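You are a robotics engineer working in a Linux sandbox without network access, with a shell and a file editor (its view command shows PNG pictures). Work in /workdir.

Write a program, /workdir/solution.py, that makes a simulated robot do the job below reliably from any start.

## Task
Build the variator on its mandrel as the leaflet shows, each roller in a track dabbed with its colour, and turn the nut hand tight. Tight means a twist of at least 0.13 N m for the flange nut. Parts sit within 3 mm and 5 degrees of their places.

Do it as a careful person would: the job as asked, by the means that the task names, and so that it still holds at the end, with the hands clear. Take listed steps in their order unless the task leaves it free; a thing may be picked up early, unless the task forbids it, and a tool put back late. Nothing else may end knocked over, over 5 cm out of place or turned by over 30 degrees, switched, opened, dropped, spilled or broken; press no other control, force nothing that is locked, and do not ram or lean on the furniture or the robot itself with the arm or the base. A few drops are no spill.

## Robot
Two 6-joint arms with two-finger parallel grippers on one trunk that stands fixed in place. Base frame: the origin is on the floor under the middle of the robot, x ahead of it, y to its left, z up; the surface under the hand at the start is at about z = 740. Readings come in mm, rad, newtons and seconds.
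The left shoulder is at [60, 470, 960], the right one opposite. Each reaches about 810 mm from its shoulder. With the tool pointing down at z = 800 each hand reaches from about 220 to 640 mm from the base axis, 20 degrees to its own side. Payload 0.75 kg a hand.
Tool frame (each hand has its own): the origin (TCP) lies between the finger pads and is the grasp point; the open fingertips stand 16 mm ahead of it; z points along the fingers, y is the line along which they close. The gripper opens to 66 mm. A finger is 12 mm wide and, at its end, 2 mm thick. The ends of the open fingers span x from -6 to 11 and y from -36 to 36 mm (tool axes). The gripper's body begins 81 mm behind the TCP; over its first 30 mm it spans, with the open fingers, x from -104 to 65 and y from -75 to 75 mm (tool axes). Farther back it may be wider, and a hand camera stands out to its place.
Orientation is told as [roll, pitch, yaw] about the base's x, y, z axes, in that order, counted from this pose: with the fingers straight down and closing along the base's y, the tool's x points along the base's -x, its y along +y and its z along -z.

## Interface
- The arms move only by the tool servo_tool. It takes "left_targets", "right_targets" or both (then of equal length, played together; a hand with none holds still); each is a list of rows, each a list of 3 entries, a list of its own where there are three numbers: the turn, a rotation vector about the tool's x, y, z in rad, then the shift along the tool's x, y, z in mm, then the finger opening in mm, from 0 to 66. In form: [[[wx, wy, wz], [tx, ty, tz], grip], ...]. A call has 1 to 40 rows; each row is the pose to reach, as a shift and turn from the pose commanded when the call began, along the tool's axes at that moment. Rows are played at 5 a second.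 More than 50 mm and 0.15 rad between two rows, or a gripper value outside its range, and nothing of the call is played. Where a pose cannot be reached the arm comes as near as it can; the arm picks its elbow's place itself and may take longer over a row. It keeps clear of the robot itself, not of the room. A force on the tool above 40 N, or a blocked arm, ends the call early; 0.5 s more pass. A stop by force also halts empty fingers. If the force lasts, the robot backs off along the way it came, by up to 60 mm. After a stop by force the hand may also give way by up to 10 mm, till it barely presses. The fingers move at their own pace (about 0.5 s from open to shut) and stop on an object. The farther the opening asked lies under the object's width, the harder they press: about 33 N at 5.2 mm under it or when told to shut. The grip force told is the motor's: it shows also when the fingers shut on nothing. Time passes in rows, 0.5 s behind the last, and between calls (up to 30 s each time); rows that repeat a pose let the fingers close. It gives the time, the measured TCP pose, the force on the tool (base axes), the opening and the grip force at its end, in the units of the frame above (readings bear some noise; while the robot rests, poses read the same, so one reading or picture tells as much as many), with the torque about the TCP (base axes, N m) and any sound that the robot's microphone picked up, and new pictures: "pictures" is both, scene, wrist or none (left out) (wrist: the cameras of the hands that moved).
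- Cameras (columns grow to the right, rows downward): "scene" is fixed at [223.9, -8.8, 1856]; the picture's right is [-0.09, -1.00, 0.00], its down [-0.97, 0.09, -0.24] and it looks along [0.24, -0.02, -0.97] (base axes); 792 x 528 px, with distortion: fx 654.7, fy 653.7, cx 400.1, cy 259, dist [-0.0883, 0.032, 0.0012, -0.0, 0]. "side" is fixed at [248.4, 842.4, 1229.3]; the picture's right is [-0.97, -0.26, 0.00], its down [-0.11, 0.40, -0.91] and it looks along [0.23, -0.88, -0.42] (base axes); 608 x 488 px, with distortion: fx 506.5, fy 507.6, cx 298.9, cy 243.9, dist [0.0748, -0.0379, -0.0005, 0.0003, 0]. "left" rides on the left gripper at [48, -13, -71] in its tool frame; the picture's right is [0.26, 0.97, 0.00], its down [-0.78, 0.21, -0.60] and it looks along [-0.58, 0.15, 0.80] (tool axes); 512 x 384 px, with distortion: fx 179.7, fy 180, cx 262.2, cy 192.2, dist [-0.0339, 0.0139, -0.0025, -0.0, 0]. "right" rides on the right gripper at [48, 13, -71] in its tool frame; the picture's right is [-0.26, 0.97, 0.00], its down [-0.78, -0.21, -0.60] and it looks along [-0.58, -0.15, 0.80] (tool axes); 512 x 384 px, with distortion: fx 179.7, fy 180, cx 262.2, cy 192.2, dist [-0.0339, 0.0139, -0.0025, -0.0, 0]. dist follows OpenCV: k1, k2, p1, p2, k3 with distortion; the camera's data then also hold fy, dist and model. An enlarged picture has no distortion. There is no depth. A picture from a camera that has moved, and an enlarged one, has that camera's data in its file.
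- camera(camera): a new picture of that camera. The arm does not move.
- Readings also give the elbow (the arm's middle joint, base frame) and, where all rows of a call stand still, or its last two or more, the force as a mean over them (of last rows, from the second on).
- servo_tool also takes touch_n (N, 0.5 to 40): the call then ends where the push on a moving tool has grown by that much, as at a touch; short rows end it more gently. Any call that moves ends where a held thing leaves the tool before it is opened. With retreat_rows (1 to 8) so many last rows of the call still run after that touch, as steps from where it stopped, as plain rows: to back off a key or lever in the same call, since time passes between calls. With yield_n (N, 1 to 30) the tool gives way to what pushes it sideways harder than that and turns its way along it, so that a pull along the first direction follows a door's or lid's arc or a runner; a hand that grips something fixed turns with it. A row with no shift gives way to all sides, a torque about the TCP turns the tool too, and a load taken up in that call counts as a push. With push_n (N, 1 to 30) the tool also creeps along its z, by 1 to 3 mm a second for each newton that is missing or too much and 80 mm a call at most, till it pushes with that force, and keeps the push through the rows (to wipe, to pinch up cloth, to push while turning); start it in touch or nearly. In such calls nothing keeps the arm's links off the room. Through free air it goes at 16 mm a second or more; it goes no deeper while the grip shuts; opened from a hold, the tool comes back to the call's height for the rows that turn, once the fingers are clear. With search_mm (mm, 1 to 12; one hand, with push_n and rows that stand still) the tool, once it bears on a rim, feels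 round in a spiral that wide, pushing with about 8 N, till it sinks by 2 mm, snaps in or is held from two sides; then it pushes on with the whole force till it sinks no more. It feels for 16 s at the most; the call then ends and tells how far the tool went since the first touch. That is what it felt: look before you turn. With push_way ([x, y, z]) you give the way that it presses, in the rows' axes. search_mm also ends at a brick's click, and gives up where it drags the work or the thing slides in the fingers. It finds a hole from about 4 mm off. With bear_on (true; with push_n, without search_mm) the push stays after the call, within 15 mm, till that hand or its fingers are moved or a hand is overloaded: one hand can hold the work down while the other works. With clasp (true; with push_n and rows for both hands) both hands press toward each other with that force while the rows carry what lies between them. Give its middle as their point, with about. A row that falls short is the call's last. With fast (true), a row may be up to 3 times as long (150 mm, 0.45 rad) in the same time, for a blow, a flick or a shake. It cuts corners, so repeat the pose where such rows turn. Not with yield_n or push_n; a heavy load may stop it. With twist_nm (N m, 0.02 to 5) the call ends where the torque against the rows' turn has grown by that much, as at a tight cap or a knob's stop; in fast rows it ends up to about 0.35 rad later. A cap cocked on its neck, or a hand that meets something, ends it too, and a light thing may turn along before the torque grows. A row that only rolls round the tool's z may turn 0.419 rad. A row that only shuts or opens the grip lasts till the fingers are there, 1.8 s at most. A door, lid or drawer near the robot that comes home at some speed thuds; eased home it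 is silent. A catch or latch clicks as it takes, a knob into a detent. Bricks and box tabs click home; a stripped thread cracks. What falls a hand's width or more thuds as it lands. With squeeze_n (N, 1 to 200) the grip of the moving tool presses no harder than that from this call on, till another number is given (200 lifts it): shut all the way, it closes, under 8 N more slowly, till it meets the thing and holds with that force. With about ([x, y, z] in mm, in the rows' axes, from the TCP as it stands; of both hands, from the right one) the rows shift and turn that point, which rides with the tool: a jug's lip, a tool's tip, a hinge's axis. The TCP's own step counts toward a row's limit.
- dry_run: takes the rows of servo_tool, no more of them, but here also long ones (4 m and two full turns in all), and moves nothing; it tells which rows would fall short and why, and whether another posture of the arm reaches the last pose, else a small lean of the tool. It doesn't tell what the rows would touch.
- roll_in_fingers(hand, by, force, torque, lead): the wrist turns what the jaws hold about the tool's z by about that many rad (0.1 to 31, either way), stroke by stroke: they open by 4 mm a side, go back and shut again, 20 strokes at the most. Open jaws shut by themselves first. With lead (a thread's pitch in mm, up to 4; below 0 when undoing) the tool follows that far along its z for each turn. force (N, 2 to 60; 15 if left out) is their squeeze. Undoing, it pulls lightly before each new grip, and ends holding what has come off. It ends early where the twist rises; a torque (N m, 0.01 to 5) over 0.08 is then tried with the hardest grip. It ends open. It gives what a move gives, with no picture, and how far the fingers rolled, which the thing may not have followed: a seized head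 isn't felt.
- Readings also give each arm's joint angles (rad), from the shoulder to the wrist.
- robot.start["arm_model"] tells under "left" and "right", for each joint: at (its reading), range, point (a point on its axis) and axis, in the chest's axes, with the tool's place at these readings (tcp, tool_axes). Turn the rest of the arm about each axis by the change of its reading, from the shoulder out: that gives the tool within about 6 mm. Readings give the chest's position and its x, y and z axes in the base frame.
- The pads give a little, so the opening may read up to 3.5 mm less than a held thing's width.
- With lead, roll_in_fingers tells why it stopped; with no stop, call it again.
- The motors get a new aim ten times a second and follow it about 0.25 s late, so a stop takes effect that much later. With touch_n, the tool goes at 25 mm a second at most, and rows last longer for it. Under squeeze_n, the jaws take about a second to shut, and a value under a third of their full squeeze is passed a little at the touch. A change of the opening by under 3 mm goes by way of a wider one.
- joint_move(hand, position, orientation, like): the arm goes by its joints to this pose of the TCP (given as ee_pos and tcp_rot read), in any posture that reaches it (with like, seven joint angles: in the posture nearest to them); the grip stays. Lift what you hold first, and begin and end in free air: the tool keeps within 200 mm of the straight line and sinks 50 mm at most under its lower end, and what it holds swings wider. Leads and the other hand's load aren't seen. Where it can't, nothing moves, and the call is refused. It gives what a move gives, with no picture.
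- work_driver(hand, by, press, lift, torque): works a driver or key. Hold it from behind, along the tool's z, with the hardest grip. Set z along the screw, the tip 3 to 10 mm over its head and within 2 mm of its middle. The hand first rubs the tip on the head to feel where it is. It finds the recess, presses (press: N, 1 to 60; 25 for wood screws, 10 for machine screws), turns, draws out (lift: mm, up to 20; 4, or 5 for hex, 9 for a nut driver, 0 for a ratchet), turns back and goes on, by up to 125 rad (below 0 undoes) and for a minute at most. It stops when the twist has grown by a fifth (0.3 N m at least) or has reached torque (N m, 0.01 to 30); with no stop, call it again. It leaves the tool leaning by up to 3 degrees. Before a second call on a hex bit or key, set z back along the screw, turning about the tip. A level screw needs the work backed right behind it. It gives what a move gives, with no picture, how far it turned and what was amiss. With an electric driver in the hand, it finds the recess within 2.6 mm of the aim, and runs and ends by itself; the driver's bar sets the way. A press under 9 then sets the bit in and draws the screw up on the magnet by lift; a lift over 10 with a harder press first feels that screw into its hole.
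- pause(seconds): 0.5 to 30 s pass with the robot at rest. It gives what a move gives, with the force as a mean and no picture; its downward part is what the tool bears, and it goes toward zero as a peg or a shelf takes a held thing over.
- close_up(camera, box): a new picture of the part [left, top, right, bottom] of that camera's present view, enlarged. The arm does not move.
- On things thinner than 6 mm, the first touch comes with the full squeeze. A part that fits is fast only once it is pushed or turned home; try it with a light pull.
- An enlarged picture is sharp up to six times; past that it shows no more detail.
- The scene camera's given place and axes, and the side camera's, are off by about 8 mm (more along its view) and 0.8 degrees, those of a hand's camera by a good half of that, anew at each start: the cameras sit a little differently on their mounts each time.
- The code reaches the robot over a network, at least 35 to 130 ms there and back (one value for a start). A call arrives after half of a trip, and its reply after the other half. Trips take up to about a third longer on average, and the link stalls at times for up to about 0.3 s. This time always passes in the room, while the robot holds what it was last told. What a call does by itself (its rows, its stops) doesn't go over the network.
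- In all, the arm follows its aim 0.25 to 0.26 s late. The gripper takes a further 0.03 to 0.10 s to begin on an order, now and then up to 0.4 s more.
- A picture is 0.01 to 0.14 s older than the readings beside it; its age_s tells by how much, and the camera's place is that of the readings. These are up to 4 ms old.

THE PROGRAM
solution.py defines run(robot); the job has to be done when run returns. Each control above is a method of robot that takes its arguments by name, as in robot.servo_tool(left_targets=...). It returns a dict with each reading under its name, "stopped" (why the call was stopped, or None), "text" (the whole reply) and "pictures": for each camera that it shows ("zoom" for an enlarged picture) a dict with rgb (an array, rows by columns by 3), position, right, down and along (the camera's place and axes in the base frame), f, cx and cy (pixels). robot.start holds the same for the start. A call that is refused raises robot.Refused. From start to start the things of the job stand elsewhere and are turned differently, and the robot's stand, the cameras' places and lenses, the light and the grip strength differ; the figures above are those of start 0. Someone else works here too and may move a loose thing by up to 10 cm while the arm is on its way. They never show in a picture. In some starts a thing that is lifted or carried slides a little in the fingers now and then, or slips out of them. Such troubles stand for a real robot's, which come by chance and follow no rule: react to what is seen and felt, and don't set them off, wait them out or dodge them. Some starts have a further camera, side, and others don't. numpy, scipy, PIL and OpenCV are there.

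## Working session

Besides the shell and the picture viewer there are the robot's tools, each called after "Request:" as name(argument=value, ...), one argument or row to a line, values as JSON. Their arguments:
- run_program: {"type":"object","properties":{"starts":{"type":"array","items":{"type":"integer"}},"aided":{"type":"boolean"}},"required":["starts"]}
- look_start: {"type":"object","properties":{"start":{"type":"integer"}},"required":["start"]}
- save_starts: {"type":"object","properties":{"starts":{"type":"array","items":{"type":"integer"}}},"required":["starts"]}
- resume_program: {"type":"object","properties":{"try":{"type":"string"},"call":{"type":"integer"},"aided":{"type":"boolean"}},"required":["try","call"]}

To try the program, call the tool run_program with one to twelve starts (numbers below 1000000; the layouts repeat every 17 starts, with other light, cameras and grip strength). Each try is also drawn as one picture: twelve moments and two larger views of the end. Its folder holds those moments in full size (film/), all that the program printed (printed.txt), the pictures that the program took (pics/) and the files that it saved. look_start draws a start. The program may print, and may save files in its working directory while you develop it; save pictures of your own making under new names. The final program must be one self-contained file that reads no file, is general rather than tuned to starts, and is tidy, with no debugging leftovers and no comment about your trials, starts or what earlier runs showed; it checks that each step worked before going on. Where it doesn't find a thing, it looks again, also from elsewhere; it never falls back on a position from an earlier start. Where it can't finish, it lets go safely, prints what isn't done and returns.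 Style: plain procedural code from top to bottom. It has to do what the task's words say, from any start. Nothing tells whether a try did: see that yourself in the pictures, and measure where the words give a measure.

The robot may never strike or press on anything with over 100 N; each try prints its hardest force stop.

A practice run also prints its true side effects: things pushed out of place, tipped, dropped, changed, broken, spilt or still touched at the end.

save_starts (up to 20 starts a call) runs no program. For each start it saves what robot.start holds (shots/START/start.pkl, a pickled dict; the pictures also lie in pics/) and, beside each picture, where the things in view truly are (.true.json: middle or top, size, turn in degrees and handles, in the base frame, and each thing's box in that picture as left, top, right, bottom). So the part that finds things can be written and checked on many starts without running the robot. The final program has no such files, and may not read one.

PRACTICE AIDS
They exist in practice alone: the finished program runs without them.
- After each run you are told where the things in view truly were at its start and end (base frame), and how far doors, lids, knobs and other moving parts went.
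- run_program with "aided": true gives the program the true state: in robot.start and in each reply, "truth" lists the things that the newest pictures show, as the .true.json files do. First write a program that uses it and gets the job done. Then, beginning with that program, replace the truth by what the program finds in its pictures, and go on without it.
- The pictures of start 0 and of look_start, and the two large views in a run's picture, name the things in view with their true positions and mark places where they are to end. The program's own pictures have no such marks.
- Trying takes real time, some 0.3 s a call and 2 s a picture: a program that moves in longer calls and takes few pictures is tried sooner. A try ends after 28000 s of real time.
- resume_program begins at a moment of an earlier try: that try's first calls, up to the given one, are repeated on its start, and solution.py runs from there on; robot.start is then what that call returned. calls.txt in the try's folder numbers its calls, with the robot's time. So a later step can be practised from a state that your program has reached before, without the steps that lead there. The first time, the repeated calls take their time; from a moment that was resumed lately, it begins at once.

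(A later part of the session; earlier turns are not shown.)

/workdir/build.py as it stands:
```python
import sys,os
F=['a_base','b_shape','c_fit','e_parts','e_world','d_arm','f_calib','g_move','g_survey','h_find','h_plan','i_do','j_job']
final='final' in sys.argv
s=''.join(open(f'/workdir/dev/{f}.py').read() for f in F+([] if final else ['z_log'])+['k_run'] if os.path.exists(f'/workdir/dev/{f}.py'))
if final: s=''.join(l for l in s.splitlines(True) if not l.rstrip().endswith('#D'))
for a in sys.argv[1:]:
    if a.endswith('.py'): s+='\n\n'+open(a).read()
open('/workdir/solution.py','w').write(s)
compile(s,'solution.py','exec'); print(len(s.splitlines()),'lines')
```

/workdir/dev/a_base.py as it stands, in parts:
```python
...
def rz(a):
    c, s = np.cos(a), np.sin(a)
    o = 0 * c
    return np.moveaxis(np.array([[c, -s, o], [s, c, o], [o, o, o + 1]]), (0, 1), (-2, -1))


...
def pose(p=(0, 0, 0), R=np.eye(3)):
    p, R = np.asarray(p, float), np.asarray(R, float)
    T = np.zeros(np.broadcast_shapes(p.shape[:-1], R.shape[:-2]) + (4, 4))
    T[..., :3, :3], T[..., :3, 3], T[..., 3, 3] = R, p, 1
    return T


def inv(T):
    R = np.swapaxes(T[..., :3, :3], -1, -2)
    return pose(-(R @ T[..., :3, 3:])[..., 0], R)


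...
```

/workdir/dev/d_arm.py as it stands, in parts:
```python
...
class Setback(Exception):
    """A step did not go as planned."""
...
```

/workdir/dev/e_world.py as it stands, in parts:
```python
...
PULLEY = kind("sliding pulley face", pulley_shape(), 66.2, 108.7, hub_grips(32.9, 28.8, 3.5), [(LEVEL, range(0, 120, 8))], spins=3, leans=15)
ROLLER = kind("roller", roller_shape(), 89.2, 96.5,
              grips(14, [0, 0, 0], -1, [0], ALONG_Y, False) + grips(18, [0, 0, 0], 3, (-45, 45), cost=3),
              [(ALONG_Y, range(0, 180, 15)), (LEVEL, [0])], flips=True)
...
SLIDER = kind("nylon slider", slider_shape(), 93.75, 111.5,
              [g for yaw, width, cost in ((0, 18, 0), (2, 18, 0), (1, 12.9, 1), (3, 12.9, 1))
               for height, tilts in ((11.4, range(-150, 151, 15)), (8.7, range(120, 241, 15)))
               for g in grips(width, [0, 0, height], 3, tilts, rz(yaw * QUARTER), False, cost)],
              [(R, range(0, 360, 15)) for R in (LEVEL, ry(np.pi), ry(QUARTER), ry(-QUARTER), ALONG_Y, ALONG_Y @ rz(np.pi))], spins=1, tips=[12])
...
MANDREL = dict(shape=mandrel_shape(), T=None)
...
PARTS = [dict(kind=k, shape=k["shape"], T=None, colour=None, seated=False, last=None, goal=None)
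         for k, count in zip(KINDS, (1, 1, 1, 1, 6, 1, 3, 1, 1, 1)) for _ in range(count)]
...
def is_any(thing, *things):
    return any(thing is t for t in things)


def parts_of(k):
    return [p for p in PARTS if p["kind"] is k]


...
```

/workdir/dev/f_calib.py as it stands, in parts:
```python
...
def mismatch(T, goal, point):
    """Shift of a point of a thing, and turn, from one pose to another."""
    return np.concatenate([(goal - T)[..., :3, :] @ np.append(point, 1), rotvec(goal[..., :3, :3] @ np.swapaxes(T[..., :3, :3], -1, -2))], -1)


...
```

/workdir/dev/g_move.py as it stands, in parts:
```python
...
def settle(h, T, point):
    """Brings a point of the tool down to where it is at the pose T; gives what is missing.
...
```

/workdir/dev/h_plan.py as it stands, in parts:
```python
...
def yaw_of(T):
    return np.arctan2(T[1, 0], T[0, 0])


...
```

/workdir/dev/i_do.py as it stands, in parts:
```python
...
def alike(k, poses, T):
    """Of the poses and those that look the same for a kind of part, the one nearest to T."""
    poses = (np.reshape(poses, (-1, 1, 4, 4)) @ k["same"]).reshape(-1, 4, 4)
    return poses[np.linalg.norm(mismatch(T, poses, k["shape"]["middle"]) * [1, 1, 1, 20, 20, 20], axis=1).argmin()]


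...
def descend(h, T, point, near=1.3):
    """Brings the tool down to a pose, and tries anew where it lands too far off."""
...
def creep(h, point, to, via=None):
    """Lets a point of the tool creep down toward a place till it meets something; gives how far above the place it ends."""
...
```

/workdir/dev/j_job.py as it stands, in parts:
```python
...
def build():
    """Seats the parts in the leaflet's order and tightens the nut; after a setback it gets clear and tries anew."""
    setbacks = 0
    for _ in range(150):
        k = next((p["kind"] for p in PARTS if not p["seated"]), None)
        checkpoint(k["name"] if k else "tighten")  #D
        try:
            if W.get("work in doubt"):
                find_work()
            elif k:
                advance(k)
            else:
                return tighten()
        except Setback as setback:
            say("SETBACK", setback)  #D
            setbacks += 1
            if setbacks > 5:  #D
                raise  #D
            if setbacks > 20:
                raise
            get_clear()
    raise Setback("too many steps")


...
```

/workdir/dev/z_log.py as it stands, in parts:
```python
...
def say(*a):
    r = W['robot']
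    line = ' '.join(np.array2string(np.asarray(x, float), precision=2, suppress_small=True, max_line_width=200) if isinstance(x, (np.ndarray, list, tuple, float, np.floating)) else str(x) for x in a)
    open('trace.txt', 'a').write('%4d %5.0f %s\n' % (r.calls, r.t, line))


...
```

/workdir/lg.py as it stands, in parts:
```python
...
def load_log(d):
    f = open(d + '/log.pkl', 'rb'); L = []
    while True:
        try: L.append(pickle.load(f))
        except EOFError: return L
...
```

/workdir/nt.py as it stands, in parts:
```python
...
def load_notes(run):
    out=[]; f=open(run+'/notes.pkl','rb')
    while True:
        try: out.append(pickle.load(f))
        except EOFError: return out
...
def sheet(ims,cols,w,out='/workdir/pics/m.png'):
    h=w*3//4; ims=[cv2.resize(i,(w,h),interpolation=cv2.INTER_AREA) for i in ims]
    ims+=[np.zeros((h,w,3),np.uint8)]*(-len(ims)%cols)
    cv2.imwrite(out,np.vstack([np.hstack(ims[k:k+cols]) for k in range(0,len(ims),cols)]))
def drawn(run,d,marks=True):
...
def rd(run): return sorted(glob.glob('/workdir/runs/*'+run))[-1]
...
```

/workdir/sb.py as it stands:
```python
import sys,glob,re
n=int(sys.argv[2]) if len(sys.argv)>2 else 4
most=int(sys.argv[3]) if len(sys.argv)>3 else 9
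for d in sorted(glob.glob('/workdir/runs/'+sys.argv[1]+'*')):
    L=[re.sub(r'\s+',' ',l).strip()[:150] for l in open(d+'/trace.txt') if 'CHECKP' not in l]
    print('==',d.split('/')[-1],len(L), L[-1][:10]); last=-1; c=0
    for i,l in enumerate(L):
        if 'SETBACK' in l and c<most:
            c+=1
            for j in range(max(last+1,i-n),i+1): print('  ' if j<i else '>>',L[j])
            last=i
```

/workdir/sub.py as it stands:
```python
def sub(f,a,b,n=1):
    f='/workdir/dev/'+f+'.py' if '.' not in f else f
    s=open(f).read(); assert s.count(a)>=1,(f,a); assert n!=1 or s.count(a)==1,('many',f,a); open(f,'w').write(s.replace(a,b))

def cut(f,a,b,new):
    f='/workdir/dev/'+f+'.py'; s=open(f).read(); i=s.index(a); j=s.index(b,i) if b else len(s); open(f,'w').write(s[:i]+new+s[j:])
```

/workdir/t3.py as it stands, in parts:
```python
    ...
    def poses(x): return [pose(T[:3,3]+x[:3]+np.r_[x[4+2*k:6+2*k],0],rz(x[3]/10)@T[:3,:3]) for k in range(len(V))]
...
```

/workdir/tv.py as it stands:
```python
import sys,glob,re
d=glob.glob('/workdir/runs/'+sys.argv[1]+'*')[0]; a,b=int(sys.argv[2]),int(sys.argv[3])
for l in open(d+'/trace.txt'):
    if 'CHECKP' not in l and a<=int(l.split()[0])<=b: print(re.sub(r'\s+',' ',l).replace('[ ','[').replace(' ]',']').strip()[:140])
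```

```bash
cd /workdir; python3 - <<'E'
from nt import *
r=rd('029_start76')
ims=[drawn(r,d) for d in load_notes(r) if d['n'] in (120,121,122)]
r=rd('029_start71')
ims+=[drawn(r,d) for d in load_notes(r) if d['tag'].startswith('loose roller')][-3:]
print(len(ims))
sheet(ims,3,600)
E
python3 tv.py 029_start76 427 485 | cut -c1-150 | grep -v -e CHECKP -e settled; grep -h MOVE runs/029_start{71,76,80}/trace.txt | cut -c1-80
```

```text
6
427 631 examine2 roller v122 0.42
469 664 map v 0
471 669 examine roller v155 [0.87]
471 669 MOVE roller right 15.52 1 26
473 672 loose roller v156 0.73
473 672 moved [-0.28 -0.43 3.01 -5.36 7.26 -1.22]
473 672 MOVE roller right 15.56 1 26
475 673 loose roller v157 0.77
475 673 moved [0.48 -0.15 -2.6 0.95 -1.32 0.84]
479 679 closed 12.7 for 14
481 680 held roller v158 0.75
481 680 slid [-0.4 0.27 0.27 -0.57 3.81 0.49] width 12.7
481 680 PUT roller right True 15.82 5 22
483 685 held roller v159 0.67
483 685 slid [-0.78 -0.19 1.82 -0.15 -3.77 0.15] width 12.6
484 685 work sliding pulley face v160 0.31
484 685 off [-1.03 -0.86 -0.22 0.12 0.38 1.65]
484 685 SETBACK the mandrel is not where it was
 103   154 MOVE copper shim left 10.06 1 45.
 125   185 MOVE boss left 10. 1 36
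 147   214 MOVE red ring left 10.9 1 45.
 168   245 MOVE sliding pulley face left 10. 1 44.9
 191   278 MOVE roller right 12.14 1 26
 224   321 MOVE roller left 13.62 1 26
 245   355 MOVE roller right 16.46 1 26
 261   383 MOVE roller left 11.14 1 26
 290   435 MOVE roller None 18.37 0 None
 300   456 MOVE roller right 12.37 1 26
 321   485 MOVE roller None 18.07 0 None
 332   508 MOVE roller right 12.37 1 26
 367   585 MOVE roller None inf 0 None
 369   595 MOVE roller None inf 0 None
 371   604 MOVE roller None inf 0 None
 373   612 MOVE roller None inf 0 None
  83   127 MOVE copper shim left 10.12 1 45.
 105   159 MOVE boss left 10.25 1 36
 131   197 MOVE red ring left 10.9 1 45.
 158   234 MOVE sliding pulley face left 10.41 1 44.9
 181   266 MOVE roller right 11.96 1 26
 202   298 MOVE roller right 12.55 1 26
 245   352 MOVE roller right 15.94 1 26
 263   386 MOVE roller right 15.94 1 26
 298   433 MOVE roller None 18.39 0 None
 311   456 MOVE roller right 12.24 1 26
 341   497 MOVE roller right 15.14 1 26
 356   519 MOVE roller right 15.31 1 26
 358   526 MOVE roller right 15.31 1 26
 379   553 MOVE roller left 11.39 1 26
 382   566 MOVE roller left 11.48 1 26
 417   607 MOVE roller right 15.48 1 26
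 471   669 MOVE roller right 15.52 1 26
 473   672 MOVE roller right 15.56 1 26
  83   123 MOVE copper shim left 10.01 1 45.
 108   159 MOVE boss left 10.01 1 36
 130   190 MOVE red ring left 10.61 1 45.
 154   224 MOVE sliding pulley face left 10.01 1 44.9
 180   259 MOVE roller right 11.42 1 26
 208   300 MOVE roller right 12.32 1 26
 231   330 MOVE roller right 14.95 1 26
 257   369 MOVE roller right 16.5 1 26
 303   439 MOVE roller None 17.77 0 None
 322   470 MOVE roller right 11.77 1 26
 349   506 MOVE roller right 14.47 1 26
```

View /workdir/pics/m.png

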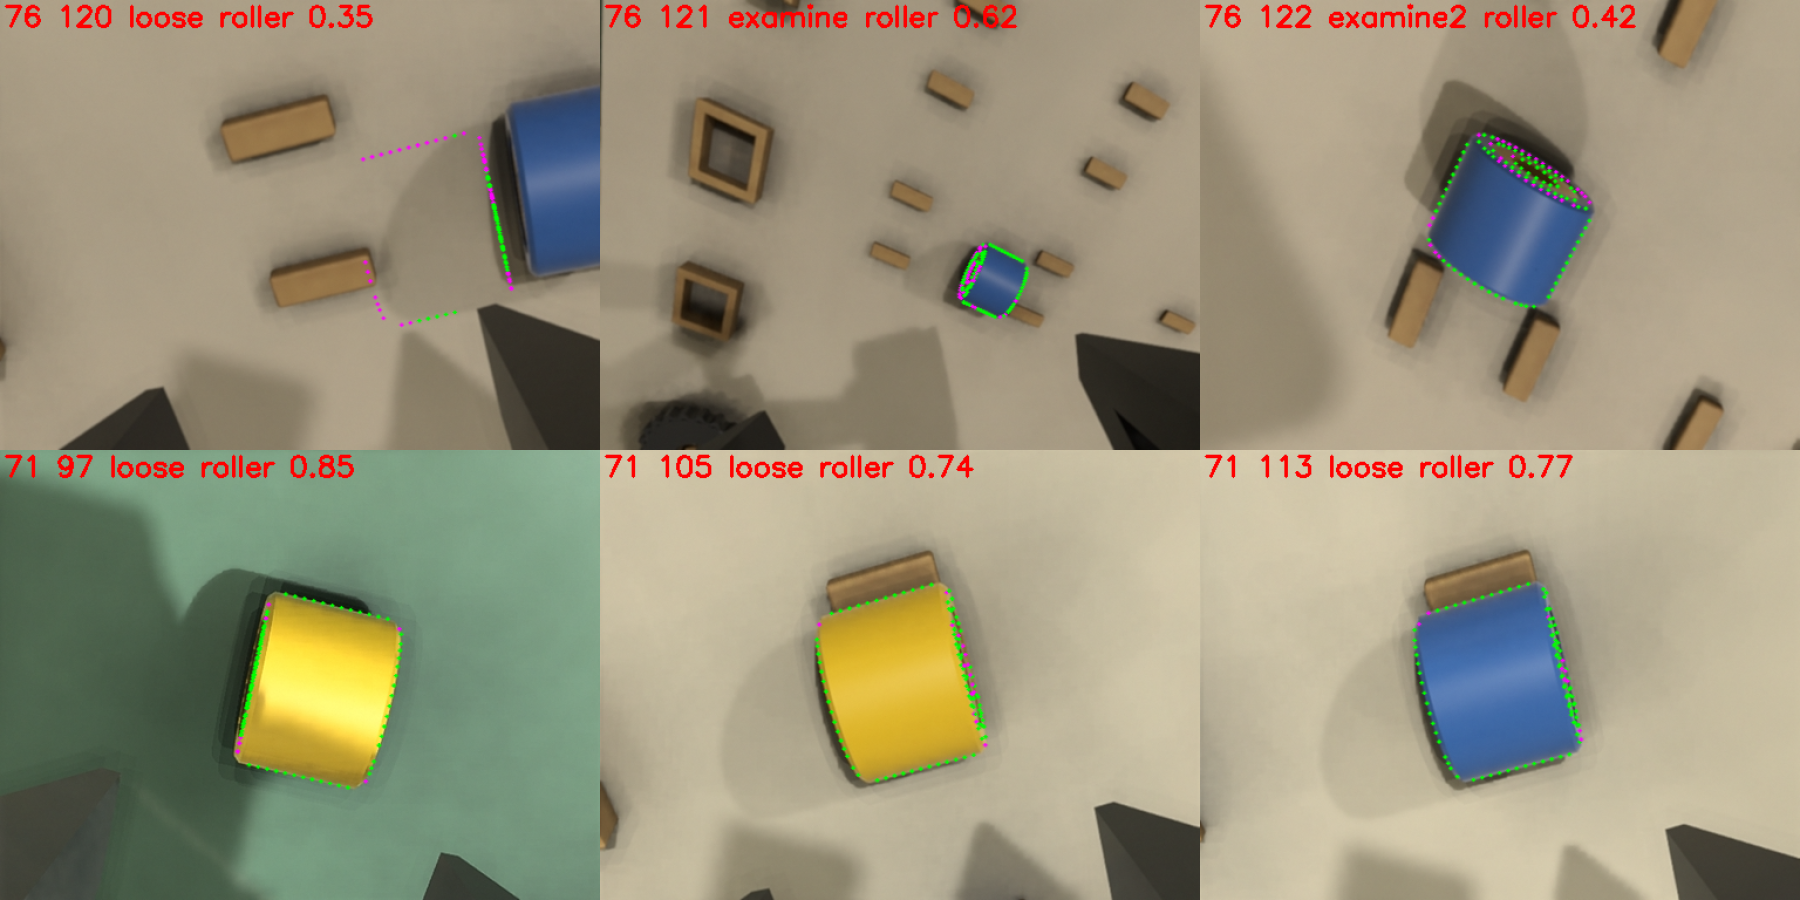

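```bash
cd /workdir; python3 - <<'E'
from sub import sub,cut
sub('i_do','''    poses = (np.reshape(poses, (-1, 1, 4, 4)) @ k["same"]).reshape(-1, 4, 4)
    return poses[np.linalg.norm(mismatch(T, poses, k["shape"]["middle"]) * [1, 1, 1, 20, 20, 20], axis=1).argmin()]
''','''    poses = (np.reshape(poses, (-1, 1, 4, 4)) @ k["same"]).reshape(-1, 4, 4)
    best = poses[np.linalg.norm(mismatch(T, poses, k["shape"]["middle"]) * [1, 1, 1, 20, 20, 20], axis=1).argmin()]
    return best @ pose(R=rz(yaw_of(inv(best) @ T))) if k["round"] else best
''')
sub('e_world','''rests=rests, same=same,''','''rests=rests, same=same, round=spins == 24,''')
sub('i_do','''    if score < 0.35:
        return 0.0
''','''    if score < 0.35:
        return 0.0
    T = alike(k, T, part["T"])
''')
sub('i_do','''    step = T @ inv(MANDREL["T"])
    for thing in [MANDREL] + [p for p in PARTS if p["seated"]]:
        thing["T"] = step @ thing["T"]
''','''    move_with(MANDREL, T, [p for p in PARTS if p["seated"]])
''')
sub('i_do','''def move_work(T):''','''def move_with(thing, T, riders):
    step = T @ np.linalg.inv(thing["T"])
    for t in [thing] + riders:
        t["T"] = step @ t["T"]


def move_work(T):''')
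sub('i_do','''            step = T @ inv(thing["T"])
            for p in [thing] + [p for p in parts_of(ROLLER if thing["kind"] is PULLEY else SLIDER) if p["seated"]]:
                p["T"] = step @ p["T"]
''','''            move_with(thing, T, [p for p in parts_of(ROLLER if thing["kind"] is PULLEY else SLIDER) if p["seated"]])
''')
cut('i_do','def descend(','def creep(','''def descend(h, T, point, near=1.3, above=1.5):
    """Brings the tool down to a pose, and tries anew where it lands too far to the side or above."""
    for n in range(6):
        miss = settle(h, T, point)
        say("  settled", miss)  #D
        if np.hypot(*miss[:2]) < near + 0.15 * n and -above - 0.15 * n < miss[2] < 1.5 + 0.25 * n:
            return
    if miss[2] < -above - 1.5:
        raise Setback("the hand met something on its way down")


''')
sub('g_move','''        if miss[0, 2] > 10:
            raise Setback("the hand met something on its way down")
''','''        if miss[0, 2] > 10:
            break
''')
sub('i_do','''0.6 if is_any(k, ROLLER, SLIDER) else 1)''','''0.6 if is_any(k, ROLLER, SLIDER) else 1, 5)''')
E
grep -n "def mismatch" -A3 dev/f_calib.py; for s in 74 76 81; do grep CHECKP runs/029_start$s/trace.txt | tail -1; done; python3 - <<'E'
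import sys; sys.path.insert(0,'/workdir')
from nt import *
for s in (74,76):
    L=load_log(rd('029_start%d'%s))
    w=np.diff([d['wall'] for d in L]); c=np.diff([d['cpu'] for d in L]); tag=np.array([d['tag'] for d in L[1:]])
    print(s,'wall',w.sum(),'cpu',c.sum(),{t:(int((tag==t).sum()),round(w[tag==t].sum()),round(c[tag==t].sum())) for t in set(tag)})
E
```

```text
93:def mismatch(T, goal, point):
94-    """Shift of a point of a thing, and turn, from one pose to another."""
95-    return np.concatenate([(goal - T)[..., :3, :] @ np.append(point, 1), rotvec(goal[..., :3, :3] @ np.swapaxes(T[..., :3, :3], -1, -2))], -1)
96-
 461   711 CHECKPOINT ramp plate cpu 47.47
 509   747 CHECKPOINT roller cpu 46.36
 503   778 CHECKPOINT roller cpu 44.14
74 wall 1044.288099527359 cpu 49.086483299 {np.str_('close_up'): (145, 139, 3), np.str_('servo_tool'): (337, 905, 46)}
76 wall 1064.3988773822784 cpu 47.739412682 {np.str_('close_up'): (172, 154, 4), np.str_('servo_tool'): (358, 910, 44)}
```

```bash
cd /workdir; sed -i 's/if setbacks > 5:  #D/if setbacks > 6:  #D/' dev/j_job.py; python3 build.py; python3 -c "import ast;ast.parse(open('solution.py').read())"; free -m
```

```text
2125 lines
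               total        used        free      shared  buff/cache   available
Mem:            3984         390        3247          13         589        3594
Swap:              0           0           0
```

Request:
run_program(
  starts=[85,87,88,89,90,91,93,97,98,101],
)

```text
start 85: the program ran to its end; ended at 1591 s after 1042 calls; force stops 0; side effects: none; picture: runs/030_start85/film.png
truly, at the start (base frame, mm): variator mandrel middle [533.0, 18.0, 809.0], turned -151.0 degrees; copper shim middle [374.0, 309.0, 758.0], turned -86.0 degrees; pulley boss middle [537.0, 346.0, 772.0], turned 48.0 degrees; red restrictor ring middle [384.0, 170.0, 759.0], turned -86.0 degrees; sliding pulley face middle [593.0, 228.0, 771.0], turned -95.0 degrees; yellow roller middle [383.0, -160.0, 758.0], turned -180.0 degrees; blue roller middle [428.0, -160.0, 758.0], turned -180.0 degrees; yellow roller middle [383.0, -208.0, 758.0], turned -180.0 degrees; blue roller middle [428.0, -208.0, 758.0], turned -180.0 degrees; yellow roller middle [383.0, -256.0, 758.0], turned -180.0 degrees; blue roller middle [428.0, -256.0, 758.0], turned -180.0 degrees; ramp plate middle [366.0, -383.0, 754.0], turned 72.0 degrees; nylon slider middle [600.0, -388.0, 747.0], turned 100.0 degrees; nylon slider middle [311.0, -89.0, 747.0], turned 126.0 degrees; nylon slider middle [563.0, -363.0, 747.0], turned -116.0 degrees; starter gear middle [533.0, -298.0, 758.0], turned -90.0 degrees
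truly, at the end (base frame, mm): variator mandrel middle [533.0, 18.0, 809.0], turned -151.0 degrees; copper shim middle [533.0, 18.0, 802.0], turned 153.0 degrees; pulley boss middle [533.0, 18.0, 826.0], turned 88.0 degrees; red restrictor ring middle [533.0, 18.0, 805.0], turned -87.0 degrees; sliding pulley face middle [533.0, 18.0, 829.0], turned -137.0 degrees; yellow roller middle [525.0, -10.0, 829.0], turned 73.0 degrees; blue roller middle [554.0, -4.0, 829.0], turned 133.0 degrees; yellow roller middle [513.0, 40.0, 829.0], turned -47.0 degrees; blue roller middle [505.0, 12.0, 829.0], turned 13.0 degrees; yellow roller middle [563.0, 24.0, 829.0], turned -167.0 degrees; blue roller middle [543.0, 46.0, 829.0], turned -107.0 degrees; ramp plate middle [533.0, 18.0, 850.0], turned -18.0 degrees; nylon slider middle [575.0, 4.0, 844.0], turned -17.0 degrees; nylon slider middle [501.0, -12.0, 844.0], turned -138.0 degrees; nylon slider middle [524.0, 61.0, 844.0], turned 103.0 degrees; starter gear middle [533.0, 18.0, 862.0], turned 29.0 degrees
Stopped: stopped in row 5 (left hand): the held thing left the tool; the commanded pose is now the measured one
Not done: tightening the nut

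start 87: the program ran to its end; ended at 1292 s after 842 calls; force stops 0; side effects: none; picture: runs/030_start87/film.png
truly, at the start (base frame, mm): variator mandrel middle [430.0, 78.0, 809.0], turned -97.0 degrees; copper shim middle [266.0, 398.0, 758.0], turned -89.0 degrees; pulley boss middle [267.0, 125.0, 763.0], turned 73.0 degrees; red restrictor ring middle [269.0, 258.0, 759.0], turned -89.0 degrees; sliding pulley face middle [480.0, 325.0, 771.0], turned 170.0 degrees; yellow roller middle [285.0, -113.0, 758.0], turned -176.0 degrees; blue roller middle [330.0, -109.0, 758.0], turned -176.0 degrees; yellow roller middle [289.0, -161.0, 758.0], turned -176.0 degrees; blue roller middle [334.0, -157.0, 758.0], turned -176.0 degrees; yellow roller middle [293.0, -208.0, 758.0], turned -176.0 degrees; blue roller middle [337.0, -205.0, 758.0], turned -176.0 degrees; ramp plate middle [434.0, -129.0, 764.0], turned -86.0 degrees; nylon slider middle [266.0, -337.0, 747.0], turned 61.0 degrees; nylon slider middle [569.0, -120.0, 747.0], turned -69.0 degrees; nylon slider middle [583.0, -271.0, 747.0], turned 87.0 degrees; starter gear middle [445.0, -239.0, 758.0], turned -86.0 degrees
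truly, at the end (base frame, mm): variator mandrel middle [430.0, 78.0, 809.0], turned -97.0 degrees; copper shim middle [430.0, 78.0, 802.0], turned -42.0 degrees; pulley boss middle [430.0, 78.0, 826.0], turned 77.0 degrees; red restrictor ring middle [430.0, 78.0, 805.0], turned 108.0 degrees; sliding pulley face middle [430.0, 78.0, 829.0], turned 115.0 degrees; yellow roller middle [427.0, 48.0, 829.0], turned 85.0 degrees; blue roller middle [403.0, 65.0, 829.0], turned 25.0 degrees; yellow roller middle [457.0, 90.0, 829.0], turned -155.0 degrees; blue roller middle [454.0, 61.0, 829.0], turned 145.0 degrees; yellow roller middle [405.0, 94.0, 829.0], turned -35.0 degrees; blue roller middle [433.0, 107.0, 829.0], turned -95.0 degrees; ramp plate middle [430.0, 78.0, 850.0], turned 114.0 degrees; nylon slider middle [412.0, 117.0, 844.0], turned 115.0 degrees; nylon slider middle [404.0, 42.0, 844.0], turned -125.0 degrees; nylon slider middle [474.0, 73.0, 844.0], turned -5.0 degrees; starter gear middle [430.0, 78.0, 862.0], turned 33.0 degrees
Stopped: stopped in row 4 (left hand): the held thing left the tool; the commanded pose is now the measured one
Not done: tightening the nut

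start 88: the program ran to its end; ended at 1040 s after 742 calls; force stops 0; side effects: var gear is still touched; picture: runs/030_start88/film.png
truly, at the start (base frame, mm): variator mandrel middle [376.0, 126.0, 809.0], turned -177.0 degrees; copper shim middle [370.0, 460.0, 758.0], turned -98.0 degrees; pulley boss middle [422.0, 319.0, 772.0], turned -45.0 degrees; red restrictor ring middle [351.0, 321.0, 759.0], turned -98.0 degrees; sliding pulley face middle [526.0, 409.0, 771.0], turned 167.0 degrees; yellow roller middle [339.0, -77.0, 758.0], turned 4.0 degrees; blue roller middle [383.0, -74.0, 758.0], turned 4.0 degrees; yellow roller middle [342.0, -125.0, 758.0], turned 4.0 degrees; blue roller middle [387.0, -122.0, 758.0], turned 4.0 degrees; yellow roller middle [345.0, -173.0, 758.0], turned 4.0 degrees; blue roller middle [390.0, -170.0, 758.0], turned 4.0 degrees; ramp plate middle [612.0, -226.0, 755.0], turned 89.0 degrees; nylon slider middle [267.0, -74.0, 747.0], turned 152.0 degrees; nylon slider middle [459.0, 13.0, 747.0], turned 78.0 degrees; nylon slider middle [442.0, -38.0, 756.0], turned 13.0 degrees; starter gear middle [499.0, -204.0, 758.0], turned -86.0 degrees
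truly, at the end (base frame, mm): variator mandrel middle [376.0, 126.0, 809.0], turned -177.0 degrees; copper shim middle [376.0, 126.0, 802.0], turned -145.0 degrees; pulley boss middle [376.0, 126.0, 826.0], turned -104.0 degrees; red restrictor ring middle [376.0, 126.0, 805.0], turned 154.0 degrees; sliding pulley face middle [375.0, 126.0, 829.0], turned -73.0 degrees; yellow roller middle [397.0, 106.0, 829.0], turned -43.0 degrees; blue roller middle [404.0, 135.0, 829.0], turned -163.0 degrees; yellow roller middle [347.0, 118.0, 829.0], turned 15.0 degrees; blue roller middle [354.0, 147.0, 829.0], turned -43.0 degrees; yellow roller middle [382.0, 155.0, 829.0], turned -103.0 degrees; blue roller middle [368.0, 97.0, 829.0], turned 77.0 degrees; ramp plate middle [376.0, 125.0, 850.0], turned 167.0 degrees; nylon slider middle [389.0, 84.0, 844.0], turned -73.0 degrees; nylon slider middle [332.0, 136.0, 844.0], turned 167.0 degrees; nylon slider middle [406.0, 159.0, 844.0], turned 48.0 degrees; starter gear middle [378.0, -16.0, 1043.0], turned -75.0 degrees
Stopped: no place to put the starter gear down
Not done: starter gear, washer, flange nut, tightening the nut

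start 89: the program crashed; ended at 648 s after 415 calls; force stops 0; side effects: none; picture: runs/030_start89/film.png
truly, at the start (base frame, mm): variator mandrel middle [529.0, 77.0, 809.0], turned -177.0 degrees; copper shim middle [435.0, 386.0, 758.0], turned -97.0 degrees; pulley boss middle [475.0, -26.0, 763.0], turned 99.0 degrees; red restrictor ring middle [417.0, 248.0, 759.0], turned -97.0 degrees; sliding pulley face middle [541.0, 361.0, 772.0], turned -119.0 degrees; yellow roller middle [379.0, -126.0, 758.0], turned 175.0 degrees; blue roller middle [424.0, -131.0, 758.0], turned 175.0 degrees; yellow roller middle [374.0, -174.0, 758.0], turned 175.0 degrees; blue roller middle [419.0, -178.0, 758.0], turned 175.0 degrees; yellow roller middle [370.0, -222.0, 758.0], turned 175.0 degrees; blue roller middle [414.0, -226.0, 758.0], turned 175.0 degrees; ramp plate middle [605.0, -108.0, 756.0], turned 96.0 degrees; nylon slider middle [602.0, -249.0, 756.0], turned -78.0 degrees; nylon slider middle [363.0, -51.0, 747.0], turned -5.0 degrees; nylon slider middle [695.0, -230.0, 747.0], turned -29.0 degrees; starter gear middle [514.0, -278.0, 758.0], turned -95.0 degrees
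truly, at the end (base frame, mm): variator mandrel middle [529.0, 77.0, 809.0], turned -177.0 degrees; copper shim middle [529.0, 76.0, 802.0], turned 161.0 degrees; pulley boss middle [529.0, 77.0, 826.0], turned 112.0 degrees; red restrictor ring middle [529.0, 76.0, 805.0], turned 161.0 degrees; sliding pulley face middle [529.0, 76.0, 829.0], turned 81.0 degrees; yellow roller middle [518.0, 104.0, 829.0], turned -69.0 degrees; blue roller middle [547.0, 100.0, 829.0], turned -129.0 degrees; yellow roller middle [558.0, 72.0, 829.0], turned 171.0 degrees; blue roller middle [499.0, 81.0, 829.0], turned -9.0 degrees; yellow roller middle [510.0, 53.0, 829.0], turned 53.0 degrees; blue roller middle [414.0, -226.0, 758.0], turned 175.0 degrees; ramp plate middle [605.0, -108.0, 756.0], turned 96.0 degrees; nylon slider middle [602.0, -249.0, 756.0], turned -78.0 degrees; nylon slider middle [363.0, -51.0, 747.0], turned -5.0 degrees; nylon slider middle [695.0, -230.0, 747.0], turned -29.0 degrees; starter gear middle [514.0, -278.0, 758.0], turned -95.0 degrees
Traceback (most recent call last):
  File "solution.py", line 2119, in run
    build()
    ~~~~~^^
  File "solution.py", line 2004, in build
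    advance(k)
    ~~~~~~~^^^
  File "solution.py", line 1986, in advance
    return find_again(k)
  File "solution.py", line 1950, in find_again
    return see_seated(HANDS[is_parked("left")], part, False)
                      ~~~~~^^^^^^^^^^^^^^^^^^^
TypeError: tuple indices must be integers or slices, not numpy.bool

start 90: the program ran to its end; ended at 1371 s after 865 calls; force stops 0; side effects: none; picture: runs/030_start90/film.png
truly, at the start (base frame, mm): variator mandrel middle [500.0, 47.0, 809.0], turned -81.0 degrees; copper shim middle [344.0, 369.0, 758.0], turned -89.0 degrees; pulley boss middle [464.0, 394.0, 772.0], turned -9.0 degrees; red restrictor ring middle [346.0, 229.0, 759.0], turned -89.0 degrees; sliding pulley face middle [533.0, 223.0, 771.0], turned 16.0 degrees; yellow roller middle [324.0, -129.0, 758.0], turned 180.0 degrees; blue roller middle [369.0, -129.0, 758.0], turned 180.0 degrees; yellow roller middle [323.0, -177.0, 758.0], turned 180.0 degrees; blue roller middle [368.0, -177.0, 758.0], turned 180.0 degrees; yellow roller middle [323.0, -225.0, 758.0], turned 180.0 degrees; blue roller middle [368.0, -225.0, 758.0], turned 180.0 degrees; ramp plate middle [308.0, 99.0, 749.0], turned 161.0 degrees; nylon slider middle [617.0, -272.0, 747.0], turned -82.0 degrees; nylon slider middle [410.0, -121.0, 756.0], turned -32.0 degrees; nylon slider middle [328.0, -94.0, 756.0], turned 161.0 degrees; starter gear middle [472.0, -268.0, 758.0], turned -90.0 degrees
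truly, at the end (base frame, mm): variator mandrel middle [500.0, 47.0, 809.0], turned -81.0 degrees; copper shim middle [500.0, 47.0, 802.0], turned 153.0 degrees; pulley boss middle [500.0, 47.0, 826.0], turned -148.0 degrees; red restrictor ring middle [500.0, 47.0, 805.0], turned 94.0 degrees; sliding pulley face middle [500.0, 47.0, 829.0], turned -118.0 degrees; yellow roller middle [474.0, 61.0, 829.0], turned -28.0 degrees; blue roller middle [475.0, 31.0, 829.0], turned 32.0 degrees; yellow roller middle [502.0, 17.0, 829.0], turned 92.0 degrees; blue roller middle [527.0, 33.0, 829.0], turned 152.0 degrees; yellow roller middle [526.0, 63.0, 829.0], turned -148.0 degrees; blue roller middle [499.0, 77.0, 829.0], turned -88.0 degrees; ramp plate middle [500.0, 47.0, 850.0], turned 121.0 degrees; nylon slider middle [480.0, 9.0, 844.0], turned -118.0 degrees; nylon slider middle [477.0, 84.0, 844.0], turned 122.0 degrees; nylon slider middle [544.0, 48.0, 844.0], turned 2.0 degrees; starter gear middle [500.0, 47.0, 862.0], turned 66.0 degrees
The variator is built and the nut is tight.

start 91: the program ran to its end; ended at 1300 s after 853 calls; force stops 0; side effects: none; picture: runs/030_start91/film.png
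truly, at the start (base frame, mm): variator mandrel middle [351.0, 91.0, 809.0], turned 110.0 degrees; copper shim middle [353.0, 382.0, 758.0], turned -90.0 degrees; pulley boss middle [384.0, 454.0, 763.0], turned 106.0 degrees; red restrictor ring middle [353.0, 242.0, 759.0], turned -90.0 degrees; sliding pulley face middle [553.0, 301.0, 771.0], turned 139.0 degrees; yellow roller middle [348.0, -118.0, 758.0], turned 180.0 degrees; blue roller middle [393.0, -118.0, 758.0], turned 180.0 degrees; yellow roller middle [348.0, -166.0, 758.0], turned 180.0 degrees; blue roller middle [393.0, -166.0, 758.0], turned 180.0 degrees; yellow roller middle [348.0, -214.0, 758.0], turned 180.0 degrees; blue roller middle [393.0, -214.0, 758.0], turned 180.0 degrees; ramp plate middle [621.0, -295.0, 754.0], turned 128.0 degrees; nylon slider middle [384.0, -329.0, 747.0], turned 13.0 degrees; nylon slider middle [299.0, -42.0, 747.0], turned 6.0 degrees; nylon slider middle [420.0, -67.0, 747.0], turned -95.0 degrees; starter gear middle [498.0, -256.0, 758.0], turned -90.0 degrees
truly, at the end (base frame, mm): variator mandrel middle [351.0, 91.0, 809.0], turned 110.0 degrees; copper shim middle [351.0, 91.0, 802.0], turned -149.0 degrees; pulley boss middle [351.0, 91.0, 826.0], turned 23.0 degrees; red restrictor ring middle [351.0, 91.0, 805.0], turned -149.0 degrees; sliding pulley face middle [351.0, 91.0, 829.0], turned 111.0 degrees; yellow roller middle [347.0, 62.0, 829.0], turned 81.0 degrees; blue roller middle [323.0, 81.0, 829.0], turned 21.0 degrees; yellow roller middle [379.0, 103.0, 829.0], turned 21.0 degrees; blue roller middle [356.0, 121.0, 829.0], turned 81.0 degrees; yellow roller middle [328.0, 110.0, 829.0], turned 141.0 degrees; blue roller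 middle [374.0, 73.0, 829.0], turned 141.0 degrees; ramp plate middle [351.0, 92.0, 850.0], turned -130.0 degrees; nylon slider middle [323.0, 58.0, 844.0], turned -129.0 degrees; nylon slider middle [336.0, 132.0, 844.0], turned 111.0 degrees; nylon slider middle [394.0, 84.0, 844.0], turned -9.0 degrees; starter gear middle [351.0, 91.0, 862.0], turned -120.0 degrees
Stopped: stopped in row 22 (left hand): the held thing left the tool; the commanded pose is now the measured one
Not done: tightening the nut

start 93: the program ran to its end; ended at 1309 s after 856 calls; force stops 0; side effects: none; picture: runs/030_start93/film.png
truly, at the start (base frame, mm): variator mandrel middle [377.0, 86.0, 809.0], turned -75.0 degrees; copper shim middle [353.0, 382.0, 758.0], turned -90.0 degrees; pulley boss middle [312.0, 464.0, 763.0], turned 138.0 degrees; red restrictor ring middle [353.0, 242.0, 759.0], turned -90.0 degrees; sliding pulley face middle [563.0, 218.0, 771.0], turned -88.0 degrees; yellow roller middle [348.0, -118.0, 758.0], turned 180.0 degrees; blue roller middle [393.0, -118.0, 758.0], turned 180.0 degrees; yellow roller middle [348.0, -166.0, 758.0], turned 180.0 degrees; blue roller middle [393.0, -166.0, 758.0], turned 180.0 degrees; yellow roller middle [348.0, -214.0, 758.0], turned 180.0 degrees; blue roller middle [393.0, -214.0, 758.0], turned 180.0 degrees; ramp plate middle [628.0, -274.0, 754.0], turned -52.0 degrees; nylon slider middle [413.0, -61.0, 747.0], turned 23.0 degrees; nylon slider middle [286.0, -219.0, 747.0], turned 94.0 degrees; nylon slider middle [476.0, -349.0, 747.0], turned 142.0 degrees; starter gear middle [498.0, -256.0, 758.0], turned -90.0 degrees
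truly, at the end (base frame, mm): variator mandrel middle [377.0, 86.0, 809.0], turned -75.0 degrees; copper shim middle [377.0, 86.0, 802.0], turned -109.0 degrees; pulley boss middle [377.0, 86.0, 826.0], turned 130.0 degrees; red restrictor ring middle [377.0, 86.0, 805.0], turned -79.0 degrees; sliding pulley face middle [377.0, 86.0, 829.0], turned -124.0 degrees; yellow roller middle [375.0, 56.0, 829.0], turned 86.0 degrees; blue roller middle [350.0, 73.0, 829.0], turned 26.0 degrees; yellow roller middle [404.0, 100.0, 829.0], turned 26.0 degrees; blue roller middle [379.0, 116.0, 829.0], turned 86.0 degrees; yellow roller middle [352.0, 102.0, 829.0], turned -34.0 degrees; blue roller middle [402.0, 69.0, 829.0], turned -34.0 degrees; ramp plate middle [377.0, 86.0, 850.0], turned -125.0 degrees; nylon slider middle [352.0, 50.0, 844.0], turned -124.0 degrees; nylon slider middle [358.0, 125.0, 844.0], turned 116.0 degrees; nylon slider middle [420.0, 83.0, 844.0], turned -6.0 degrees; starter gear middle [377.0, 86.0, 862.0], turned -6.0 degrees
The variator is built and the nut is tight.

start 97: the program ran to its end; ended at 869 s after 598 calls; force stops 0; side effects: none; picture: runs/030_start97/film.png
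truly, at the start (base frame, mm): variator mandrel middle [330.0, 91.0, 809.0], turned -6.0 degrees; copper shim middle [367.0, 386.0, 758.0], turned -92.0 degrees; pulley boss middle [520.0, 399.0, 772.0], turned -4.0 degrees; red restrictor ring middle [362.0, 246.0, 759.0], turned -92.0 degrees; sliding pulley face middle [525.0, 219.0, 771.0], turned -161.0 degrees; yellow roller middle [332.0, -151.0, 758.0], turned -179.0 degrees; blue roller middle [377.0, -150.0, 758.0], turned -179.0 degrees; yellow roller middle [333.0, -199.0, 758.0], turned -179.0 degrees; blue roller middle [378.0, -198.0, 758.0], turned -179.0 degrees; yellow roller middle [334.0, -247.0, 758.0], turned -179.0 degrees; blue roller middle [379.0, -246.0, 758.0], turned -179.0 degrees; ramp plate middle [341.0, -389.0, 749.0], turned 15.0 degrees; nylon slider middle [286.0, -6.0, 747.0], turned -31.0 degrees; nylon slider middle [567.0, -233.0, 756.0], turned -114.0 degrees; nylon slider middle [603.0, -22.0, 747.0], turned 140.0 degrees; starter gear middle [484.0, -287.0, 758.0], turned -89.0 degrees
truly, at the end (base frame, mm): variator mandrel middle [330.0, 91.0, 809.0], turned -6.0 degrees; copper shim middle [330.0, 91.0, 802.0], turned -145.0 degrees; pulley boss middle [330.0, 91.0, 826.0], turned -80.0 degrees; red restrictor ring middle [330.0, 91.0, 805.0], turned -115.0 degrees; sliding pulley face middle [330.0, 91.0, 829.0], turned 86.0 degrees; yellow roller middle [317.0, 117.0, 829.0], turned -64.0 degrees; blue roller middle [301.0, 93.0, 829.0], turned -4.0 degrees; yellow roller middle [359.0, 88.0, 829.0], turned -4.0 degrees; blue roller middle [343.0, 65.0, 829.0], turned -64.0 degrees; yellow roller middle [313.0, 66.0, 829.0], turned 56.0 degrees; blue roller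 middle [347.0, 116.0, 829.0], turned 56.0 degrees; ramp plate middle [330.0, 91.0, 850.0], turned -153.0 degrees; nylon slider middle [367.0, 66.0, 844.0], turned -34.0 degrees; nylon slider middle [291.0, 71.0, 849.0], turned -155.0 degrees; nylon slider middle [333.0, 135.0, 844.0], turned 86.0 degrees; starter gear middle [330.0, 91.0, 862.0], turned -102.0 degrees
Stopped: no way to take the flange nut
Not done: flange nut, tightening the nut

start 98: the program ran to its end; ended at 1153 s after 743 calls; force stops 0; side effects: none; picture: runs/030_start98/film.png
truly, at the start (base frame, mm): variator mandrel middle [358.0, 22.0, 809.0], turned 1.0 degrees; copper shim middle [381.0, 330.0, 758.0], turned -101.0 degrees; pulley boss middle [413.0, 234.0, 772.0], turned 172.0 degrees; red restrictor ring middle [353.0, 193.0, 759.0], turned -101.0 degrees; sliding pulley face middle [550.0, 175.0, 771.0], turned 56.0 degrees; yellow roller middle [347.0, -152.0, 758.0], turned 172.0 degrees; blue roller middle [391.0, -158.0, 758.0], turned 172.0 degrees; yellow roller middle [340.0, -199.0, 758.0], turned 172.0 degrees; blue roller middle [384.0, -206.0, 758.0], turned 172.0 degrees; yellow roller middle [333.0, -247.0, 758.0], turned 172.0 degrees; blue roller middle [377.0, -253.0, 758.0], turned 172.0 degrees; ramp plate middle [488.0, -201.0, 764.0], turned -98.0 degrees; nylon slider middle [631.0, -281.0, 747.0], turned -13.0 degrees; nylon slider middle [411.0, -277.0, 756.0], turned 29.0 degrees; nylon slider middle [564.0, -288.0, 756.0], turned -177.0 degrees; starter gear middle [475.0, -310.0, 758.0], turned -98.0 degrees
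truly, at the end (base frame, mm): variator mandrel middle [358.0, 21.0, 809.0], turned 1.0 degrees; copper shim middle [358.0, 21.0, 802.0], turned -88.0 degrees; pulley boss middle [358.0, 21.0, 826.0], turned -180.0 degrees; red restrictor ring middle [358.0, 21.0, 805.0], turned 150.0 degrees; sliding pulley face middle [358.0, 21.0, 829.0], turned 116.0 degrees; yellow roller middle [385.0, 34.0, 829.0], turned -154.0 degrees; blue roller middle [382.0, 4.0, 829.0], turned 146.0 degrees; yellow roller middle [356.0, -8.0, 829.0], turned 86.0 degrees; blue roller middle [331.0, 8.0, 829.0], turned -153.0 degrees; yellow roller middle [333.0, 38.0, 829.0], turned 147.0 degrees; blue roller middle [361.0, 51.0, 829.0], turned 86.0 degrees; ramp plate middle [358.0, 21.0, 850.0], turned -5.0 degrees; nylon slider middle [339.0, 60.0, 844.0], turned 116.0 degrees; nylon slider middle [333.0, -15.0, 844.0], turned -124.0 degrees; nylon slider middle [402.0, 18.0, 844.0], turned -4.0 degrees; starter gear middle [358.0, 21.0, 862.0], turned -96.0 degrees
Stopped: stopped in row 17 (left hand): the held thing left the tool; the commanded pose is now the measured one
Not done: tightening the nut

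start 101: the program ran to its end; ended at 3383 s after 1518 calls; force stops 0; side effects: none; picture: runs/030_start101/film.png
truly, at the start (base frame, mm): variator mandrel middle [529.0, -37.0, 809.0], turned -68.0 degrees; copper shim middle [392.0, 278.0, 758.0], turned -89.0 degrees; pulley boss middle [393.0, 352.0, 763.0], turned -21.0 degrees; red restrictor ring middle [394.0, 138.0, 759.0], turned -89.0 degrees; sliding pulley face middle [564.0, 267.0, 771.0], turned -99.0 degrees; yellow roller middle [329.0, -241.0, 758.0], turned -175.0 degrees; blue roller middle [374.0, -237.0, 758.0], turned -175.0 degrees; yellow roller middle [333.0, -289.0, 758.0], turned -175.0 degrees; blue roller middle [378.0, -285.0, 758.0], turned -175.0 degrees; yellow roller middle [337.0, -337.0, 758.0], turned -175.0 degrees; blue roller middle [382.0, -333.0, 758.0], turned -175.0 degrees; ramp plate middle [616.0, -336.0, 754.0], turned -79.0 degrees; nylon slider middle [567.0, -184.0, 756.0], turned 102.0 degrees; nylon slider middle [413.0, -63.0, 747.0], turned -64.0 degrees; nylon slider middle [366.0, -135.0, 747.0], turned -112.0 degrees; starter gear middle [490.0, -366.0, 758.0], turned -85.0 degrees
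truly, at the end (base frame, mm): variator mandrel middle [531.0, -37.0, 809.0], turned -67.0 degrees; copper shim middle [531.0, -36.0, 802.0], turned 115.0 degrees; pulley boss middle [531.0, -37.0, 826.0], turned 55.0 degrees; red restrictor ring middle [531.0, -36.0, 805.0], turned 145.0 degrees; sliding pulley face middle [531.0, -37.0, 829.0], turned -25.0 degrees; yellow roller middle [561.0, -34.0, 829.0], turned -175.0 degrees; blue roller middle [545.0, -9.0, 829.0], turned -115.0 degrees; yellow roller middle [519.0, -63.0, 829.0], turned -115.0 degrees; blue roller middle [502.0, -38.0, 829.0], turned -175.0 degrees; yellow roller middle [515.0, -11.0, 829.0], turned -55.0 degrees; blue roller middle [549.0, -61.0, 829.0], turned -55.0 degrees; ramp plate middle [531.0, -37.0, 850.0], turned -146.0 degrees; nylon slider middle [570.0, -56.0, 844.0], turned -26.0 degrees; nylon slider middle [495.0, -61.0, 844.0], turned -146.0 degrees; nylon slider middle [528.0, 8.0, 844.0], turned 95.0 degrees; starter gear middle [531.0, -37.0, 862.0], turned 19.0 degrees
Stopped: the nut does not come tight
Not done: tightening the nut
```

```bash
cd /workdir; python3 sb.py 030 0 9 2>&1 | cut -c1-150
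```

```text
== 030_start101 1233 1515 3375 
>> 715 1010 SETBACK the fingers did not close on the part
>> 795 1182 SETBACK the fingers did not close on the part
>> 903 1537 SETBACK stopped in row 4 (right hand): the held thing left the tool; the commanded pose is now the measured one
>> 954 1666 SETBACK the nut is not to be seen on the thread
>> 1106 2150 SETBACK the nut is not to be seen on the thread
>> 1158 2304 SETBACK stopped in row 25 (right hand): the held thing left the tool; the commanded pose is now the measured one
>> 1515 3375 SETBACK the nut does not come tight
== 030_start85 885 1039 1585 
>> 802 1152 SETBACK the fingers did not close on the part
>> 825 1189 SETBACK the fingers did not close on the part
>> 935 1414 SETBACK the fingers did not close on the part
>> 975 1490 SETBACK the fingers did not close on the part
>> 990 1513 SETBACK the fingers did not close on the part
>> 1008 1539 SETBACK the fingers did not close on the part
>> 1039 1585 SETBACK stopped in row 5 (left hand): the held thing left the tool; the commanded pose is now the measured one
== 030_start87 732 839 1285 S
>> 528 779 SETBACK a part slipped in the fingers
>> 615 898 SETBACK the flange nut is not where it was
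>> 756 1163 SETBACK stopped in row 5 (left hand): the held thing left the tool; the commanded pose is now the measured one
>> 778 1197 SETBACK stopped in row 5 (left hand): the held thing left the tool; the commanded pose is now the measured one
>> 795 1217 SETBACK stopped in row 3 (left hand): the held thing left the tool; the commanded pose is now the measured one
>> 817 1251 SETBACK stopped in row 5 (left hand): the held thing left the tool; the commanded pose is now the measured one
>> 839 1285 SETBACK stopped in row 4 (left hand): the held thing left the tool; the commanded pose is now the measured one
== 030_start88 602 732 1023 S
>> 126 178 SETBACK stopped in row 2 (left hand): the held thing left the tool; the commanded pose is now the measured one
>> 141 202 SETBACK a part slipped in the fingers
>> 669 924 SETBACK the nylon slider is not in its seat
>> 726 1010 SETBACK no place to put the starter gear down
>> 728 1016 SETBACK no place to put the starter gear down
>> 730 1019 SETBACK no place to put the starter gear down
>> 732 1023 SETBACK no place to put the starter gear down
== 030_start89 309 413 645 SE
>> 409 639 SETBACK stopped in row 4 (right hand): the held thing left the tool; the commanded pose is now the measured one
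>> 413 645 SETBACK the roller is not where it was
== 030_start90 727 863 1364 n
>> 631 892 SETBACK stopped in row 8 (right hand): the held thing left the tool; the commanded pose is now the measured one
>> 824 1310 SETBACK stopped in row 7 (left hand): the held thing left the tool; the commanded pose is now the measured one
>> 841 1331 SETBACK stopped in row 4 (left hand): the held thing left the tool; the commanded pose is now the measured one
== 030_start91 687 850 1292 S
>> 551 758 SETBACK the nylon slider is not where it was
>> 619 833 SETBACK a part slipped in the fingers
>> 789 1178 SETBACK stopped in row 17 (left hand): the held thing left the tool; the commanded pose is now the measured one
>> 804 1201 SETBACK stopped in row 16 (left hand): the held thing left the tool; the commanded pose is now the measured one
>> 826 1247 SETBACK stopped in row 19 (left hand): the held thing left the tool; the commanded pose is now the measured one
>> 838 1269 SETBACK stopped in row 26 (left hand): the held thing left the tool; the commanded pose is now the measured one
>> 850 1292 SETBACK stopped in row 22 (left hand): the held thing left the tool; the commanded pose is now the measured one
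== 030_start93 712 854 1303 n
>> 783 1212 SETBACK stopped in row 18 (left hand): the held thing left the tool; the commanded pose is now the measured one
>> 797 1231 SETBACK the fingers did not close on the part
>> 815 1252 SETBACK stopped in row 7 (left hand): the held thing left the tool; the commanded pose is now the measured one
>> 837 1284 SETBACK stopped in row 7 (left hand): the held thing left the tool; the commanded pose is now the measured one
== 030_start97 505 595 863 SE
>> 583 846 SETBACK no way to take the flange nut
>> 585 849 SETBACK no way to take the flange nut
>> 587 852 SETBACK no way to take the flange nut
>> 589 854 SETBACK no way to take the flange nut
>> 591 857 SETBACK no way to take the flange nut
>> 593 860 SETBACK no way to take the flange nut
>> 595 863 SETBACK no way to take the flange nut
== 030_start98 664 740 1145 S
>> 581 848 SETBACK the fingers did not close on the part
>> 644 1028 SETBACK stopped in row 7 (left hand): the held thing left the tool; the commanded pose is now the measured one
>> 664 1052 SETBACK stopped in row 5 (left hand): the held thing left the tool; the commanded pose is now the measured one
>> 681 1071 SETBACK stopped in row 3 (left hand): the held thing left the tool; the commanded pose is now the measured one
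>> 699 1091 SETBACK stopped in row 5 (left hand): the held thing left the tool; the commanded pose is now the measured one
>> 725 1124 SETBACK stopped in row 3 (left hand): the held thing left the tool; the commanded pose is now the measured one
>> 740 1145 SETBACK stopped in row 17 (left hand): the held thing left the tool; the commanded pose is now the measured one
```

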